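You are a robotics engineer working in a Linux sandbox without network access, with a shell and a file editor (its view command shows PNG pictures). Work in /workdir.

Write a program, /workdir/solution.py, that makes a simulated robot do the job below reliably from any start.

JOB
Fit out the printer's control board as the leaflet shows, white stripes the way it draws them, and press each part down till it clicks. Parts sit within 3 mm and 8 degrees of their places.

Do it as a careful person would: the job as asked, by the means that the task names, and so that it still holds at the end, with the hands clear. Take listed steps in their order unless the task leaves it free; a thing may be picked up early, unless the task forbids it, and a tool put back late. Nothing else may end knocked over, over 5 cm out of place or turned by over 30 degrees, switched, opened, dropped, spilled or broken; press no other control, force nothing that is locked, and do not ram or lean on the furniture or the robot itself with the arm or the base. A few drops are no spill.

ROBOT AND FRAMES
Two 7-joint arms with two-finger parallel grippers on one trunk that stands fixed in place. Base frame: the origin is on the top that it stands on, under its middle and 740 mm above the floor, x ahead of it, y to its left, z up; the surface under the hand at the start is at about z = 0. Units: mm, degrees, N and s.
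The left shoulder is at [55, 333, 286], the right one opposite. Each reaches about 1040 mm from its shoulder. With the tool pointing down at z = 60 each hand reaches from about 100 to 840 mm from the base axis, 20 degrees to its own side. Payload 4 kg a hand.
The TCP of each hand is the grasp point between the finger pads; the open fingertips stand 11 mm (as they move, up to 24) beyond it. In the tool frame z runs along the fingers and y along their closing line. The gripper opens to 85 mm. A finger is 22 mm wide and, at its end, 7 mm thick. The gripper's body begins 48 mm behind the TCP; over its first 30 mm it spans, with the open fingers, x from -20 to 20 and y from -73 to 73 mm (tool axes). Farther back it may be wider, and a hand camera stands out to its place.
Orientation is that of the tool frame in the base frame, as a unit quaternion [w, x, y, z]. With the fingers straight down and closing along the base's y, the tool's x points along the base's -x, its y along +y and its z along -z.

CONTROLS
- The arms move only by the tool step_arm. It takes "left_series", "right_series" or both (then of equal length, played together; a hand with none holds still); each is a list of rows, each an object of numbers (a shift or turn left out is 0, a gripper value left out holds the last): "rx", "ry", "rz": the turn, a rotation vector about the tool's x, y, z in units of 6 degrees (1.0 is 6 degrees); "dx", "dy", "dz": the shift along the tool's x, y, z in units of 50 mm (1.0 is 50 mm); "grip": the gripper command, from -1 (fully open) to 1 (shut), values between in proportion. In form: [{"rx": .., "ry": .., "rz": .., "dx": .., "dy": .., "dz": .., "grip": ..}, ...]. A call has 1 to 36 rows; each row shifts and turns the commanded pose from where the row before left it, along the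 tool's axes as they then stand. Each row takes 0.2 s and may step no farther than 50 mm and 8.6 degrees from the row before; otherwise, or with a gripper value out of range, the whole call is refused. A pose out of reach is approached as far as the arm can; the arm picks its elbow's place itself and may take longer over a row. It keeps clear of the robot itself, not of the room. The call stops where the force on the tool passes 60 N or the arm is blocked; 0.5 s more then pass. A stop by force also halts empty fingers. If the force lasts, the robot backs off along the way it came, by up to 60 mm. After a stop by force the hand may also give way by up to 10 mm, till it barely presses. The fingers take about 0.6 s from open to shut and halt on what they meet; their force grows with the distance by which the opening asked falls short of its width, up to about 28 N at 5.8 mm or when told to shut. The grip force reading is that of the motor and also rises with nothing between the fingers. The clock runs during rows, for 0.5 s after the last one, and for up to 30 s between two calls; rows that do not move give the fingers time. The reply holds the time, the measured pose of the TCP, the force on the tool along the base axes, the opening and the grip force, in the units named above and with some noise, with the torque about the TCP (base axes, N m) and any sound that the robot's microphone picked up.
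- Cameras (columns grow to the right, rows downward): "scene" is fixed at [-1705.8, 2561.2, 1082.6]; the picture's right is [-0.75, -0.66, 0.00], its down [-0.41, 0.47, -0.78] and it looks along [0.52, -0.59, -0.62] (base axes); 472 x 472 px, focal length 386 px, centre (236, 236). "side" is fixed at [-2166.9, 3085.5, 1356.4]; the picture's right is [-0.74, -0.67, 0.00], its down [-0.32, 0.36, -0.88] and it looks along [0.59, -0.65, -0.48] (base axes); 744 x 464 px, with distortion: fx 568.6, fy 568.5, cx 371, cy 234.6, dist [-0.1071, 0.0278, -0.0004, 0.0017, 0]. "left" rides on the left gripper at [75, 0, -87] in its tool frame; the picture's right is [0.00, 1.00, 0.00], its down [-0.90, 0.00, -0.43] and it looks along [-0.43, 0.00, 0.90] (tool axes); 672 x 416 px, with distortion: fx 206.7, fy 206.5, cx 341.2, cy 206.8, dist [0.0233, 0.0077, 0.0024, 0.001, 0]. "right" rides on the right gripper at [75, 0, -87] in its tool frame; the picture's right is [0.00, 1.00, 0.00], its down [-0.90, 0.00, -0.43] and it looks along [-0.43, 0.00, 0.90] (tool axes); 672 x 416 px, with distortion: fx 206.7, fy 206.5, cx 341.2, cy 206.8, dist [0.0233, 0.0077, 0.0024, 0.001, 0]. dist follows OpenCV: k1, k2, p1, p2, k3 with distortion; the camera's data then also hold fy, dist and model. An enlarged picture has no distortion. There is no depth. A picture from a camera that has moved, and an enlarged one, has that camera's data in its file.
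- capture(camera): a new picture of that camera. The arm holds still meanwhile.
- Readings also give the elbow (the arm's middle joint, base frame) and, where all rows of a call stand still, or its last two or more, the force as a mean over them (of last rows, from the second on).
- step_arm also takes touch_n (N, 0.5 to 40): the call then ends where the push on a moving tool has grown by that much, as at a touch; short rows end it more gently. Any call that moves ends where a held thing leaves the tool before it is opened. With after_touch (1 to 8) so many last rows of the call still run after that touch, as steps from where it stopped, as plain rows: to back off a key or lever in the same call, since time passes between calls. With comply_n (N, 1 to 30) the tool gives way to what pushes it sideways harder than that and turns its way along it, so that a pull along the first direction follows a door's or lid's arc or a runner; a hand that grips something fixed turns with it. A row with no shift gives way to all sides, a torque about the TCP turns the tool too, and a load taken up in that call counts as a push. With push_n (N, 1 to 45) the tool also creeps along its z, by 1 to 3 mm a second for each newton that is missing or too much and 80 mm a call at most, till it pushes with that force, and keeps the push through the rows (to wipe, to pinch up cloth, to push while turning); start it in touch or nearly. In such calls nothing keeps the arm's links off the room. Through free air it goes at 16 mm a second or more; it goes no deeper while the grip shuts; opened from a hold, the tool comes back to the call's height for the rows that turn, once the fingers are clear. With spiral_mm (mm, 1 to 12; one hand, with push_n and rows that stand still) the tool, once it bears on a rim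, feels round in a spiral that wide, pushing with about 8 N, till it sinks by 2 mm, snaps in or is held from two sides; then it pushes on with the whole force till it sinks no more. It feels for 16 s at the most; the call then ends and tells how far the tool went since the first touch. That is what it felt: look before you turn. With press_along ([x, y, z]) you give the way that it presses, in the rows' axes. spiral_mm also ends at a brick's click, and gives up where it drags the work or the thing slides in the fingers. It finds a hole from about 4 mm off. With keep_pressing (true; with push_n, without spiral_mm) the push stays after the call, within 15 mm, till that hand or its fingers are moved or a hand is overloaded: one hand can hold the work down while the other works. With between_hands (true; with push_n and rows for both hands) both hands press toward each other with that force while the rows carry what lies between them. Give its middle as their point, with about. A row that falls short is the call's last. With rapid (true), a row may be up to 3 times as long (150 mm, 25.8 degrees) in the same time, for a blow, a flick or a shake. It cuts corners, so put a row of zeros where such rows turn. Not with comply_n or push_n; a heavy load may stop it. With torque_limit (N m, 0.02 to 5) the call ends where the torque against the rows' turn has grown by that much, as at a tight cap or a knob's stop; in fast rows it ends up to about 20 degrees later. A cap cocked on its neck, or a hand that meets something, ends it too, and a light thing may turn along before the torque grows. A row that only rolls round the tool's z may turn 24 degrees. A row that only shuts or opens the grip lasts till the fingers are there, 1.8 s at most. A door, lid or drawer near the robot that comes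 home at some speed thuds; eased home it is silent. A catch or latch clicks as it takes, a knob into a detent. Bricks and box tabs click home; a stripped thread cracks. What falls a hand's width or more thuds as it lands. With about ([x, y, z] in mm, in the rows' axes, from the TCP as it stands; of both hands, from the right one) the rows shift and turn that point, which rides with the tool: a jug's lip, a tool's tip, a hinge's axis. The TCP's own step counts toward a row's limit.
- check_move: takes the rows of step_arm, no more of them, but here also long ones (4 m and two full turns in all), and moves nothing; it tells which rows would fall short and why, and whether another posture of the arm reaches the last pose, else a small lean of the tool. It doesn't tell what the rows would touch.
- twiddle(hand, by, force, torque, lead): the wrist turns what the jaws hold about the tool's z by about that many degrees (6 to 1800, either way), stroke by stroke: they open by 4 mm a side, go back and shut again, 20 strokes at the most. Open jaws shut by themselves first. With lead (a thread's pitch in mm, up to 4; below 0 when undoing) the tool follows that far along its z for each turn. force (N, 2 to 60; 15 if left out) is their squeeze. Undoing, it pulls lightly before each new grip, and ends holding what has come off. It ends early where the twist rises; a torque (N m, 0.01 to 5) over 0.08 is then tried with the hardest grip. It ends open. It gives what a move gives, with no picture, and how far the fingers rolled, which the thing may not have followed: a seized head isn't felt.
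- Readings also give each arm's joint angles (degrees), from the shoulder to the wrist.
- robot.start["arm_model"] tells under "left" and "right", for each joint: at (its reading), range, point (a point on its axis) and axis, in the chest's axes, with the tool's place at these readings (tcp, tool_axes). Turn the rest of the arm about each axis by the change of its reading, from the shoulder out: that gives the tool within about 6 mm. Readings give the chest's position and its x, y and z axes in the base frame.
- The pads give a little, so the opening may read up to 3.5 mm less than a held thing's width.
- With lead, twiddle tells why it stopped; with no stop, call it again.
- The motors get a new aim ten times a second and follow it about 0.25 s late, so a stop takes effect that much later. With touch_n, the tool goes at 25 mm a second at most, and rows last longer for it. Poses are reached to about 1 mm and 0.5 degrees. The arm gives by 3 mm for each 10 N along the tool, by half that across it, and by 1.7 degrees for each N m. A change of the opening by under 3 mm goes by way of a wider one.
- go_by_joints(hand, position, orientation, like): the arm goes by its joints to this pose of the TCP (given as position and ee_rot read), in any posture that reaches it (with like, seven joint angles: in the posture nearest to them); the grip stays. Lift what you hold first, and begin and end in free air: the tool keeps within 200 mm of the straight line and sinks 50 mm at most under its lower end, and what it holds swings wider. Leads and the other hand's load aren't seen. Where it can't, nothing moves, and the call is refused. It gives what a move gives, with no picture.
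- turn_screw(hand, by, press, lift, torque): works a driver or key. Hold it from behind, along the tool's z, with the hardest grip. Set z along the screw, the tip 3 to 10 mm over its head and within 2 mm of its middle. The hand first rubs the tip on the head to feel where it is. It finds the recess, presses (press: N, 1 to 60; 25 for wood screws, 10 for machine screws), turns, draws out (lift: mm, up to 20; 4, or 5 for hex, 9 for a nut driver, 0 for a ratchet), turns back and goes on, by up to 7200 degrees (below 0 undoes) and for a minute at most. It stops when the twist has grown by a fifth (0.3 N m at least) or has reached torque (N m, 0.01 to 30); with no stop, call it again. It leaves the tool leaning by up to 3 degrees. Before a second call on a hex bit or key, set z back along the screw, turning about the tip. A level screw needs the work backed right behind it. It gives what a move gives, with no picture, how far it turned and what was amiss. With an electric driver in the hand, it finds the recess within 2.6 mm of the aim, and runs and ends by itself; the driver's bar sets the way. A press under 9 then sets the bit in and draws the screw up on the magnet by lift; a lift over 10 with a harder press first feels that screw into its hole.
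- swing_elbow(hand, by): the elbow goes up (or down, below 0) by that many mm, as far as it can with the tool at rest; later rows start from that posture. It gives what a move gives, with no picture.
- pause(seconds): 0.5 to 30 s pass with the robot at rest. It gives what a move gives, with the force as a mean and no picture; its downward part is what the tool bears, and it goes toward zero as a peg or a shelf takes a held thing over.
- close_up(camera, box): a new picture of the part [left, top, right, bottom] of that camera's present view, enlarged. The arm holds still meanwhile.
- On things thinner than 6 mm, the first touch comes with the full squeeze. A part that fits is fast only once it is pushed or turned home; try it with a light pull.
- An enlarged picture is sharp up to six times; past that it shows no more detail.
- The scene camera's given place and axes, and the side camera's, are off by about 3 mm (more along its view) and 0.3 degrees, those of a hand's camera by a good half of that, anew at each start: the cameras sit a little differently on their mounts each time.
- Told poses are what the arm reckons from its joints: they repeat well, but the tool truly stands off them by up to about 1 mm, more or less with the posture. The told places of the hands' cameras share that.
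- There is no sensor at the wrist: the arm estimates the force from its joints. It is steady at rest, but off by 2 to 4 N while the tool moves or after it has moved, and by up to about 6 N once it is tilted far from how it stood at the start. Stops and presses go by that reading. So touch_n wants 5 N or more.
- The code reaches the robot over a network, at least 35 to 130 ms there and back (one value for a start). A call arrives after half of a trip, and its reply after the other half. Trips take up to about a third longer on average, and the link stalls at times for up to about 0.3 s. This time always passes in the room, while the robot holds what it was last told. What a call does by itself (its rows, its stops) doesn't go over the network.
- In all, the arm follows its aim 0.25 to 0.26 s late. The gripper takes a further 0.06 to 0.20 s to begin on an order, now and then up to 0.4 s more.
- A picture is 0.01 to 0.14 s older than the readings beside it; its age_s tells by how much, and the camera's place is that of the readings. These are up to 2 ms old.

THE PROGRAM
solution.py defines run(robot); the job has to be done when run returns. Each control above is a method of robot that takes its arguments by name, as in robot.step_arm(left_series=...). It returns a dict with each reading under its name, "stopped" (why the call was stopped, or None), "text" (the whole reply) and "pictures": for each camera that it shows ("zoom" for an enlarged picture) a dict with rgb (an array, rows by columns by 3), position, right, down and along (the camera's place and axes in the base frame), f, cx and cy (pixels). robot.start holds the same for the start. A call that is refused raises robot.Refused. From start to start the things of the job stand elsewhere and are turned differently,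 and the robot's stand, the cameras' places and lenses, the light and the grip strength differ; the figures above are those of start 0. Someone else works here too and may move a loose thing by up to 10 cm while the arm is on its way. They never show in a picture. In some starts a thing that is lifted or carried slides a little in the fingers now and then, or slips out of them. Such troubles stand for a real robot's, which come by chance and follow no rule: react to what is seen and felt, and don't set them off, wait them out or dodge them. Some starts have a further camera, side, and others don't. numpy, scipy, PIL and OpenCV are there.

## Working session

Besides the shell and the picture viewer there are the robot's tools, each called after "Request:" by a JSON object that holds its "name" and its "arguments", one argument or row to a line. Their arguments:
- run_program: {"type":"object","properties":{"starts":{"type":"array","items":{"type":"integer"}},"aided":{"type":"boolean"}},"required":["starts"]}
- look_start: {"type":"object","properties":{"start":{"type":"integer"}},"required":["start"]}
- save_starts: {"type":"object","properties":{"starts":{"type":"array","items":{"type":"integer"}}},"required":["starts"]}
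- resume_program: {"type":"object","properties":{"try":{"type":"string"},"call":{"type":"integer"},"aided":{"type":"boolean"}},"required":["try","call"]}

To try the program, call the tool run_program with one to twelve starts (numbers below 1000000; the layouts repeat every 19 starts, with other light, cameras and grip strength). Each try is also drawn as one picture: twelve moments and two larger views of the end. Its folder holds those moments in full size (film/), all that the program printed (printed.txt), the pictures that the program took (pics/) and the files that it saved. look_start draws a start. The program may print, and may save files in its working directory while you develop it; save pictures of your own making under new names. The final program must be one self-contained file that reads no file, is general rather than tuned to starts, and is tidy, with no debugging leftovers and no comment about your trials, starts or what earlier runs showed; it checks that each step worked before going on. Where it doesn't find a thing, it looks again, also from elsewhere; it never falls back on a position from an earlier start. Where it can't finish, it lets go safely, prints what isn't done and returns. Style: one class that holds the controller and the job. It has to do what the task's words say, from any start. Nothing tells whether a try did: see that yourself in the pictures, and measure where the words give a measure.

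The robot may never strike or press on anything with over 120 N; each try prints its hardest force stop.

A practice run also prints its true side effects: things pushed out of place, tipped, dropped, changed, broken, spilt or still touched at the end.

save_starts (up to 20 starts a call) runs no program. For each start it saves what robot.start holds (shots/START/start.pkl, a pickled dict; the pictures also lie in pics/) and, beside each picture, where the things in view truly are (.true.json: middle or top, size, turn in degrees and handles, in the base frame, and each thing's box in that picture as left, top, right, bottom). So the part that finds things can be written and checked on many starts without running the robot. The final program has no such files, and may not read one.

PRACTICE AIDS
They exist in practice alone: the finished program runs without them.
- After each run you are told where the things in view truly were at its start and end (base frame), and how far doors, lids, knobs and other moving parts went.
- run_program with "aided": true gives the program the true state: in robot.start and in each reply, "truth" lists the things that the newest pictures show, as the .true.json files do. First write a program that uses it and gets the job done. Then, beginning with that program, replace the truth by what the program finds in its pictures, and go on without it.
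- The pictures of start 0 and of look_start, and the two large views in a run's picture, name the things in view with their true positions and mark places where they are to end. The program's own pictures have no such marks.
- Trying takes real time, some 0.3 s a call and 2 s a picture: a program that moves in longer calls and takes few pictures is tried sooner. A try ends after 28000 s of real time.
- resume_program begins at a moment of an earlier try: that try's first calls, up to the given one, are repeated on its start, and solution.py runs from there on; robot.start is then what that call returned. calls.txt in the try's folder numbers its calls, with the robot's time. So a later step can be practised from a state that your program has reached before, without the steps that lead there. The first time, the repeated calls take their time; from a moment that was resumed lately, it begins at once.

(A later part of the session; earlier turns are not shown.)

View /workdir/pics/m.png

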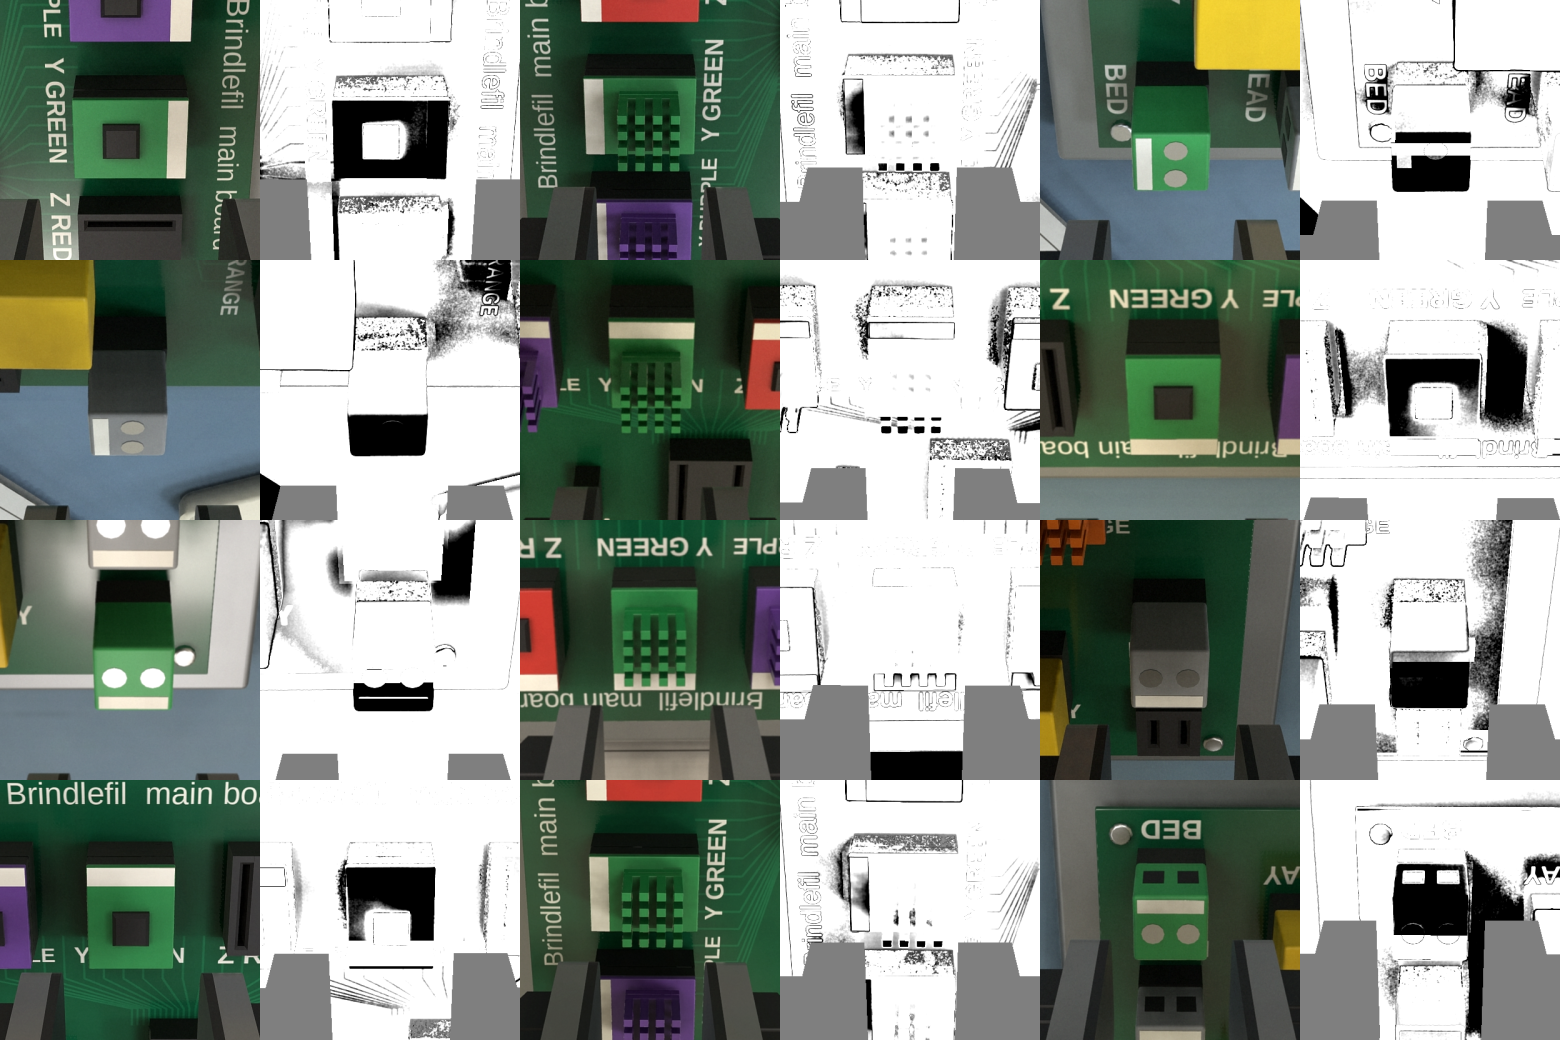

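```bash
cd /workdir && wc -l src/*.py && cat dev/build.sh
```

```text
    97 src/a_geom.py
    89 src/b_models.py
   205 src/c_fit.py
   193 src/d_arm.py
   203 src/e_paint.py
   175 src/f_match.py
   285 src/m_motion.py
    18 src/n_sight.py
   282 src/o_survey.py
   113 src/p_plan.py
   321 src/q_hands.py
    56 src/r_job.py
  2037 total
#!/bin/bash
# build.sh [dev files...]  -> solution.py
cd /workdir; cat src/[a-z]_*.py > solution.py; for f in "$@"; do cat dev/$f >> solution.py; done; python3 -m py_compile solution.py && python3 -c "import solution" && echo BUILT
```

```bash
cd /workdir && cat src/a_geom.py src/b_models.py src/c_fit.py
```

```text
import itertools
import math
from types import SimpleNamespace as Record

import cv2
import numpy as np
from scipy import ndimage
from scipy.sparse.csgraph import dijkstra
from scipy.spatial.transform import Rotation

# ------------------------------------------------------------------ geometry
# A pose is a 4 x 4 matrix. Lengths are in mm and angles in degrees.

X, Y, Z = np.eye(3)
CORNERS = np.array(list(itertools.product((0, 1), repeat=3)), bool)


def unit(v):
    v = np.asarray(v, float)
    return v / (np.linalg.norm(v, axis=-1, keepdims=True) + 1e-12)


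def turn(axis, degrees):
    return Rotation.from_rotvec(unit(axis) * math.radians(degrees)).as_matrix()


def pose(position=(0, 0, 0), rotation=None):
    result = np.eye(4)
    result[:3, 3] = position
    if rotation is not None:
        result[:3, :3] = rotation
    return result


def inverse(frame):
    return pose(-frame[:3, :3].T @ frame[:3, 3], frame[:3, :3].T)


def carry(frame, points):
    return np.asarray(points, float) @ frame[:3, :3].T + frame[:3, 3]


def lowest(frame, points):
    """The height of the lowest of some points of a frame."""
    return carry(frame, points)[:, 2].min()


def shifted(frame, by):
    return pose(frame[:3, 3] + by, frame[:3, :3])


def turn_between(a, b):
    """Rotation vector, in base axes, that turns pose a to pose b."""
    return Rotation.from_matrix(b[:3, :3] @ a[:3, :3].T).as_rotvec(degrees=True)


def apart(a, b):
    """Distance and angle between two poses."""
    return np.linalg.norm(b[:3, 3] - a[:3, 3]), np.linalg.norm(turn_between(a, b))


def angle(a, b):
    return math.degrees(math.acos(np.clip(unit(a) @ unit(b), -1, 1)))


def aligning(a, b):
    """The shortest rotation that takes direction a to direction b."""
    axis = np.cross(a, b)
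    if np.linalg.norm(axis) < 1e-9:
        axis = np.cross(a, (0.6, 0.0, 0.8))
    return turn(axis, angle(a, b))


def box(paint, width, depth, bottom, top, x=0.0, y=0.0, radius=0.0):
    """A box of a model; a radius below 0 marks one whose edges are not to be measured."""
    return paint, (x - width / 2, y - depth / 2, bottom), (x + width / 2, y + depth / 2, top), radius


def model(boxes):
    paints, low, high, radii = zip(*boxes)
    low, high = np.array(low, float), np.array(high, float)
    return Record(paints=paints, low=low, high=high, radii=np.array(radii, float), boxes=list(boxes),
                  corners=np.where(CORNERS[None], high[:, None], low[:, None]).reshape(-1, 3),
                  middle=(low.min(0) + high.max(0)) / 2, size=high.max(0) - low.min(0))


def cast(shape, origin, rays):
    """Where rays first meet a model: distance (inf for a miss), box and face."""
    reciprocal = (1 / np.where(np.abs(rays) < 1e-9, 1e-9, rays)).T[..., None]
    origin = np.reshape(origin, (-1, 3)).T[..., None]
    a, b = (shape.low.T[:, None] - origin) * reciprocal, (shape.high.T[:, None] - origin) * reciprocal
    enter, leave = np.minimum(a, b), np.maximum(a, b).min(0)
    distance = enter.max(0)
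    distance[(distance > leave) | (leave < 0)] = np.inf
    which, each = distance.argmin(1), np.arange(len(rays))
    axis = enter[:, each, which].argmax(0)
    return distance[each, which], which, 2 * axis + (rays[each, axis] < 0)

# ------------------------------------------------------------------ the things of the job
# A part's frame has its origin in the middle of the face that it sits on, z up, and is turned like
# the board's frame when the part is fitted: x to the right and y to the back, as on the leaflet.

PCB_TOP, SOCKET_TOP, PIN_LENGTH = 21.6, 30.6, 6.0


def module(width, length, pins, pitch, row):
    """What motor drivers and the processor share: header, circuit board, stripe and pins."""
    return [box('black', width, length, 0, 4.4), box('own', width, length, 4.4, 6),
            box('white', width - 0.1, 4.35, 6, 6.1, y=length / 2 - 2.2)] + [
        box('brass', 1, 1.7, -PIN_LENGTH, 0, x, (k - (pins - 1) / 2) * pitch, radius=-1)
        for x in (-row, row) for k in range(pins)]


def blades(width, places):
    return [box('brass', 1, width, -PIN_LENGTH + 0.7, 0, x, y) for x, y in places] + [
        box('brass', 0.6, width - 1, -PIN_LENGTH, -PIN_LENGTH + 0.7, x, y, radius=-1) for x, y in places]


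def kind(looks, body, extras=(), turns=1, entry=PIN_LENGTH):
    """looks: what a camera sees; body: where fingers may hold it; turns: its symmetry; entry: how deep it goes in."""
    return Record(looks=model(looks), body=model([body]), solid=model([body, *extras]), entry=entry,
                  turns=[pose(rotation=turn(Z, 360 * k / turns)) for k in range(turns)])


FINS = (-5.55, -1.85, 1.85, 5.55)
BRIDGE_LEGS = [box('own', 14, 35, 0, 33, x) for x in (-72, 72)]
KINDS = {
    'motor driver': kind(
        module(19, 25, 8, 2.75, 6.35) + [box('black', 8, 8, 6, 6.6, y=-2), box('black', 6.8, 6.8, 6.6, 8, y=-2, radius=-1)],
        box('', 19, 25, 0, 6), [box('', 8, 8, 6, 8, y=-2), box('', 13.7, 21, -PIN_LENGTH, 0)]),
    'heat sink': kind(
        [box('own', 13, 13, 0, 4)] + [box('own', 1.9, 1.9, 4, 13, x, y) for x in FINS for y in FINS],
        box('', 13, 13, 0, 13), turns=4, entry=2.0),
    'processor module': kind(
        module(22, 42, 14, 2.75, 7.7) + [box('own', 14, 17, 6, 8.3, y=-0.5), box('steel', 14, 17, 8.3, 8.6, y=-0.5)],
        box('', 22, 42, 0, 6), [box('', 14, 17, 6, 8.6, y=-0.5), box('', 16.4, 38, -PIN_LENGTH, 0)]),
    'relay': kind(
        [box('own', 19, 22, 0, 18, radius=0.7)] + blades(5.2, [(x, y) for x in (-5, 5) for y in (-4.4, 4.4)]),
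        box('', 19, 22, 0, 18), [box('', 11, 14, -PIN_LENGTH, 0)], turns=2),
    'fuse': kind(
        [box('own', 5.3, 19, 0, 12.5, radius=0.6), box('own or white', 5.4, 9, 3, 9.5, radius=-1)]
        + blades(5.5, [(0, -4.55), (0, 4.55)]),
        box('', 5.3, 19, 0, 12.5), [box('', 1, 14.6, -PIN_LENGTH, 0)], turns=2),
    'terminal plug': kind(
        [box('own', 16, 16, 0, 17, radius=0.7), box('white', 14.2, 3.3, 17, 17.2, y=-5.7)]
        + [box('black', 4.7, 0.2, 5, 11.1, x, -8) for x in (-3.8, 3.8)]
        + [box('steel', 4.2, 4.2, 17, 17.2, x, 1, radius=-1) for x in (-3.8, 3.8)]
        + blades(6, [(-3.75, 0), (3.75, 0)]),
        box('', 16, 16, 0, 17), [box('', 8.5, 6, -PIN_LENGTH, 0)]),
    'fan bridge': kind(
        [box('own', 162, 44, 33, 37), box('black', 40, 40, 37, 47)] + BRIDGE_LEGS,
        box('', 162, 44, 33, 37), [box('', 40, 40, 37, 47)] + BRIDGE_LEGS, turns=2, entry=19.5),
}

DRIVER_PLACES = {'purple': -48, 'green': -16, 'red': 16, 'orange': 48}

# The leaflet's steps in their order: colour, kind and seat on the board of each part.
STEPS = [
    [(colour, 'motor driver', (x, 30, SOCKET_TOP)) for colour, x in DRIVER_PLACES.items()],
    [(colour, 'heat sink', (x, 28, SOCKET_TOP + 6)) for colour, x in DRIVER_PLACES.items()],
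    [('blue', 'processor module', (0, -27, SOCKET_TOP))],
    [('yellow', 'relay', (36, -27, SOCKET_TOP))],
    [('red', 'fuse', (-62, -27, SOCKET_TOP)), ('blue', 'fuse', (-34, -27, SOCKET_TOP))],
    [('grey', 'terminal plug', (70, -9, SOCKET_TOP)), ('green', 'terminal plug', (70, -42, SOCKET_TOP))],
    [('pale', 'fan bridge', (0, 30, PCB_TOP))],
]

SOCKETS = [box('black', width, depth, PCB_TOP, SOCKET_TOP, x, y) for width, depth, x, y in (
    *((19, 25, x, 30) for x in DRIVER_PLACES.values()), (7, 20, -62, -27), (7, 20, -34, -27),
    (22, 42, 0, -27), (19, 22, 36, -27), (16, 16, 70, -9), (16, 16, 70, -42))]
PCB = box('green or glare', 176, 120, PCB_TOP - 1.6, PCB_TOP)
BOARD = model([box('plate', 200, 144, 0, 13, radius=-1), PCB, *SOCKETS, box('black', 8, 8, PCB_TOP, 33, -76, -5, radius=-1),
               *(box('brass', 6, 6, PCB_TOP, 41, x, 30, radius=-1) for x in (-73, 73))])
LETTERING = model([box('', width, 4.5, PCB_TOP, PCB_TOP, x, y) for width, x, y in (
    (88, 0, 54), (124, 0, 12.5), (15, -62, -42), (15, -34, -42), (14, 0, -53), (23, 36, -43), (20, 70, -22), (15, 70, -55),
    *((6, x, y) for x in (-82, 82) for y in (-54, 54)))])


def tray(holders):
    return model([box('tray', 160, 230, 0, 4, radius=-1), *(box('tray', 160, 4, 4, 14, 0, y) for y in (-113, 113)),
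                  *(box('tray', 4, 230, 4, 14, x) for x in (-78, 78)),
                  *(box('black', width, depth, 4, 13, x, y) for width, depth, x, y in holders)])


TRAYS = [tray((19, 25, x, y) for x in (-28, 20) for y in (-30, 22)),
         tray([(19, 22, 18, 22), (22, 42, -36, 2), (16, 16, 50, -20), (16, 16, 50, -66), (7, 20, -36, -61), (7, 20, 8, -61)])]

# ------------------------------------------------------------------ pictures
# A view holds a picture, its camera's pose (x right, y down, z along) and its lens.

def project(view, points):
    local = (np.asarray(points, float) - view.pose[:3, 3]) @ view.pose[:3, :3]
    depth = np.maximum(local[..., 2], 1.0)
    x, y = local[..., 0] / depth, local[..., 1] / depth
    if view.dist is not None:
        k1, k2, p1, p2, k3 = view.dist
        r2 = np.minimum(x * x + y * y, 6.0)
        radial = 1 + r2 * (k1 + r2 * (k2 + r2 * k3))
        x, y = (x * radial + 2 * p1 * x * y + p2 * (r2 + 2 * x * x),
                y * radial + p1 * (r2 + 2 * y * y) + 2 * p2 * x * y)
    return np.stack([view.cx + view.fx * x, view.cy + view.fy * y], -1)


def rays_through(view, pixels):
    pixels = np.asarray(pixels, float)
    local = np.stack([(pixels[..., 0] - view.cx) / view.fx, (pixels[..., 1] - view.cy) / view.fy,
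                      np.ones(pixels.shape[:-1])], -1)
    return unit(local @ view.pose[:3, :3].T)


def pixel_size(view, point):
    return np.linalg.norm(point - view.pose[:3, 3]) / view.fx


def inside(view, pixels, margin=0.0):
    rows, columns = view.rgb.shape[:2]
    return ((pixels >= margin) & (pixels <= (columns - 1 - margin, rows - 1 - margin))).all(-1)


def sample(image, pixels):
    """Bilinear samples of an image at a two-dimensional array of pixel positions."""
    pixels = pixels.astype(np.float32)
    return np.float32(cv2.remap(image, pixels[..., 0], pixels[..., 1], cv2.INTER_LINEAR, borderMode=cv2.BORDER_REPLICATE))


def hidden(view, points, occluders):
    """Which points lie behind one of the (model, pose) pairs."""
    result = np.zeros(len(points), bool)
    for shape, frame in occluders:
        back = inverse(frame)
        eye = carry(back, view.pose[:3, 3])
        result |= cast(shape, eye, carry(back, points) - eye)[0] < 1
    return result


def visible_edges(view, shape, frame, occluders=()):
    """Points on the edges of a model that a view shows, with the face on either side of each."""
    eye = carry(inverse(frame), view.pose[:3, 3])
    pixel = pixel_size(view, carry(frame, shape.middle))
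    owner, axis, corner = np.nonzero((shape.radii >= 0)[:, None, None] & ~CORNERS.T)
    radius, along = shape.radii[owner, None], np.eye(3)[axis]
    outward = np.where(CORNERS[corner], 1.0, -1.0) * (1 - along)
    middles = (shape.low + shape.high)[owner] / 2 + outward * ((shape.high - shape.low)[owner] / 2 - radius)
    lengths = (shape.high - shape.low)[owner, axis] - 2 * radius[:, 0] - 5 * pixel
    facing = ((eye - middles) * outward > 0).sum(1)
    tangent = np.cross(along, eye - middles)
    middles += radius * unit(np.where(facing[:, None] == 1, tangent * np.sign((tangent * outward).sum(1))[:, None], outward))
    counts = np.clip(lengths / (6 * pixel), 1, 24).astype(int) * ((facing > 0) & (lengths > 0))
    edge = np.repeat(np.arange(len(counts)), counts)
    steps = ((np.arange(len(edge)) - (np.cumsum(counts) - counts)[edge] + 0.5) / counts[edge] - 0.5) * lengths[edge]
    points, along, owner = middles[edge] + steps[:, None] * along[edge], along[edge], owner[edge]
    rays = points - eye
    reach = np.linalg.norm(rays, axis=1)
    across = np.cross(along, unit(rays))
    keep = (np.linalg.norm(across, axis=1) > 0.25) & inside(view, project(view, carry(frame, points)), 4)
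    across = unit(across)
    slack = shape.radii[owner]
    distance, which, _ = cast(shape, eye, unit(rays))
    keep &= (distance > reach - 0.3) | (which == owner)
    sides = []
    for sign in (-1, 1):
        beside = points + sign * across * (0.7 * pixel + 0.6 * slack)[:, None]
        distance, which, face = cast(shape, eye, unit(beside - eye))
        sides.append(np.where(np.isfinite(distance), 6 * which + face, -1))
        keep &= ~hidden(view, carry(frame, points + sign * across * 5 * pixel), occluders)
    paints = np.array(shape.paints + ('',))
    alike = paints[sides[0] // 6] == paints[sides[1] // 6]
    keep &= ~(alike & (sides[0] % 6 == sides[1] % 6))
    return Record(points=points[keep], across=across[keep], sides=np.array(sides).T[keep],
                  weight=np.where(alike, 0.3, 1.0)[keep], pixel=pixel)


def face_colours(view, shape, frame, occluders=()):
    """The median colour that the view has on each face of a model and those like it; NaN where none is seen."""
    outline = project(view, carry(frame, shape.corners))
    rows, columns = view.rgb.shape[:2]
    low = np.clip(outline.min(0), 0, (columns - 2, rows - 2))
    high = np.clip(outline.max(0), low + 1, (columns - 1, rows - 1))
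    grid = np.stack(np.meshgrid(*np.linspace(low, high, 44).T), -1)
    rays = rays_through(view, grid).reshape(-1, 3)
    distance, which, face = cast(shape, carry(inverse(frame), view.pose[:3, 3]), rays @ frame[:3, :3])
    seen = np.isfinite(distance)
    seen[seen] = ~hidden(view, view.pose[:3, 3] + rays[seen] * distance[seen, None], occluders)
    colours = sample(view.rgb, grid).reshape(-1, 3)[seen]
    faces = (6 * which + face)[seen]
    alike = (6 * np.unique(shape.paints, return_inverse=True)[1][:, None] + np.arange(6)).ravel()
    planes = np.stack([shape.low, shape.high], -1).ravel().round(1)
    table = np.full((len(alike) + 1, 3), np.nan)
    for groups, enough in ((alike, 1), (alike * 1000 + planes, 12)):
        for group, count in zip(*np.unique(groups[faces], return_counts=True)):
            if count >= enough:
                table[:-1][groups == group] = np.median(colours[groups[faces] == group], 0)
    return table


def match_edges(view, shape, frame, reach, occluders=()):
    """For each visible edge point, the picture's edge within reach (mm) across it."""
    edges = visible_edges(view, shape, frame, occluders)
    if len(edges.points) < 4:
        return None
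    start = project(view, carry(frame, edges.points))
    normal = unit(project(view, carry(frame, edges.points + 0.1 * edges.across)) - start)
    span = max(3, round(reach / edges.pixel))
    steps = np.arange(-span - 3, span + 4)
    line = start[:, None] + steps[:, None] * normal[:, None]
    tangent = (normal[:, ::-1] * (1, -1))[:, None]
    profile = sum(sample(view.rgb, line + k * tangent) for k in (-2.4, -0.8, 0.8, 2.4)) / 4
    slope = ndimage.gaussian_filter1d(profile, 1.0, axis=1, order=1, mode='nearest')
    colours = face_colours(view, shape, frame, occluders)[edges.sides]
    colours = np.where(np.isnan(colours), profile[:, [0, -1]], colours)
    expected = unit(colours[:, 1] - colours[:, 0])
    strength = np.maximum(np.einsum('nkc,nc->nk', slope, expected), 0)
    peak = (strength >= np.roll(strength, 1, 1)) & (strength > np.roll(strength, -1, 1)) & (abs(steps) <= span)
    best = (peak * np.sqrt(strength) * np.exp(-0.7 * (steps / span) ** 2)).argmax(1).clip(1, len(steps) - 2)
    each = np.arange(len(best))
    before, at, after = (strength[each, best + k] for k in (-1, 0, 1))
    offset = steps[best] + np.clip((before - after) / (2 * np.minimum(before - 2 * at + after, -1e-6)), -1, 1)
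    edges.normal, edges.view = normal, view
    edges.target = (start * normal).sum(1) + offset
    faint = np.clip(1.2 + colours.mean((1, 2)) / 30, 0, 4)
    edges.found = peak[each, best] * np.clip(at / faint, 0, 1)
    edges.plain = np.where(edges.sides.min(1) < 0, 1, np.linalg.norm(colours[:, 1] - colours[:, 0], axis=1) / (12 * faint)).clip(0.1, 1)
    return edges


def edge_errors(edges, frame):
    return (project(edges.view, carry(frame, edges.points)) * edges.normal).sum(1) - edges.target


def refine(views, shape, frame, freedom=(30, 30, 30, 30, 30, 30), reaches=(1.5, 1.0, 0.6, 0.4), occluders=()):
    """Fits a model's pose to the edges in the views.

    freedom is how far the pose may be off: mm along and degrees about the base axes.
    Returns the pose and the share of the model's edges that the pictures bear out.
    """
    centre = carry(frame, shape.middle)
    about = carry(frame, shape.middle + (shape.size + 4) * (np.array(list(np.ndindex(7, 7, 3))) / (6, 6, 2) - 0.5))
    occluders = [one for one in occluders if any(hidden(view, about, [one]).any() for view in views)]

    def moved(step):
        rotation = Rotation.from_rotvec(step[3:], degrees=True).as_matrix()
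        return pose(centre + step[:3] - rotation @ centre, rotation) @ frame

    step, support, prior = np.zeros(6), 0.0, 1 / np.square(freedom)
    for reach in reaches:
        found = [match_edges(view, shape, moved(step), reach, occluders) for view in views]
        found = [edges for edges in found if edges is not None]
        if not found:
            return frame, 0.0

        def errors(step):
            return np.concatenate([edge_errors(edges, moved(step)) for edges in found])

        wanted = np.concatenate([edges.weight for edges in found])
        weight = wanted * np.concatenate([edges.found for edges in found])
        pixel = np.concatenate([np.full(len(edges.weight), edges.pixel) for edges in found])
        error = errors(step)
        jacobian = np.stack([(errors(step + 0.01 * d) - error) / 0.01 for d in np.eye(6)], 1)
        change = np.zeros(6)
        for scale in (0.6, 0.4, 0.3, 0.2, 0.2):
            spread = np.maximum(scale * reach / pixel, 0.6)
            trust = 0.15 * weight / (1 + ((error + jacobian @ change) / spread) ** 2)
            change = -np.linalg.solve(jacobian.T @ (trust[:, None] * jacobian) + np.diag(prior),
                                      jacobian.T @ (trust * error) + prior * step)
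        step += change
        support = weight @ (abs(errors(step)) < np.maximum(1.3, 0.25 / pixel)) / wanted.sum()
    return moved(step), float(support)


def firmness(view, shape, frame, occluders=(), ways=range(0, 180, 15), unseen=0.0):
    """The share of a model's edges that a view bears out, in that way (degrees in the picture) in which it is least.

    Edges between faces that look alike count for little. unseen is what it comes to where no edge shows.
    """
    edges = match_edges(view, shape, frame, 0.6, occluders)
    if edges is None:
        return unseen
    good = edges.found * (abs(edge_errors(edges, frame)) < max(1.3, 0.25 / edges.pixel))
    directions = np.array([turn(Z, way)[:2, 0] for way in ways])
    weights = (edges.plain * np.sqrt(edges.weight))[:, None] * (edges.normal @ directions.T) ** 4
    return float(((good @ weights + 0.3 * unseen) / (weights.sum(0) + 0.3)).min())


def line_support(view, lines, blur):
    """How strong the picture's edge is along each line; lines is an array (..., 2, 3) of end points."""
    ends = project(view, lines).reshape(-1, 2, 2)
    spots = ends[:, :1] + np.linspace(0, 1, 8)[:, None] * (ends[:, 1:] - ends[:, :1])
    normal = blur * unit((ends[:, 1:] - ends[:, :1])[..., ::-1] * (1, -1))
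    image = cv2.GaussianBlur(np.float32(view.rgb), (0, 0), blur)
    step = (sample(image, spots + normal) - sample(image, spots - normal)) * inside(view, spots)[..., None]
    return np.sqrt(np.linalg.norm(step.mean(1), axis=1)).reshape(lines.shape[:-2])
```

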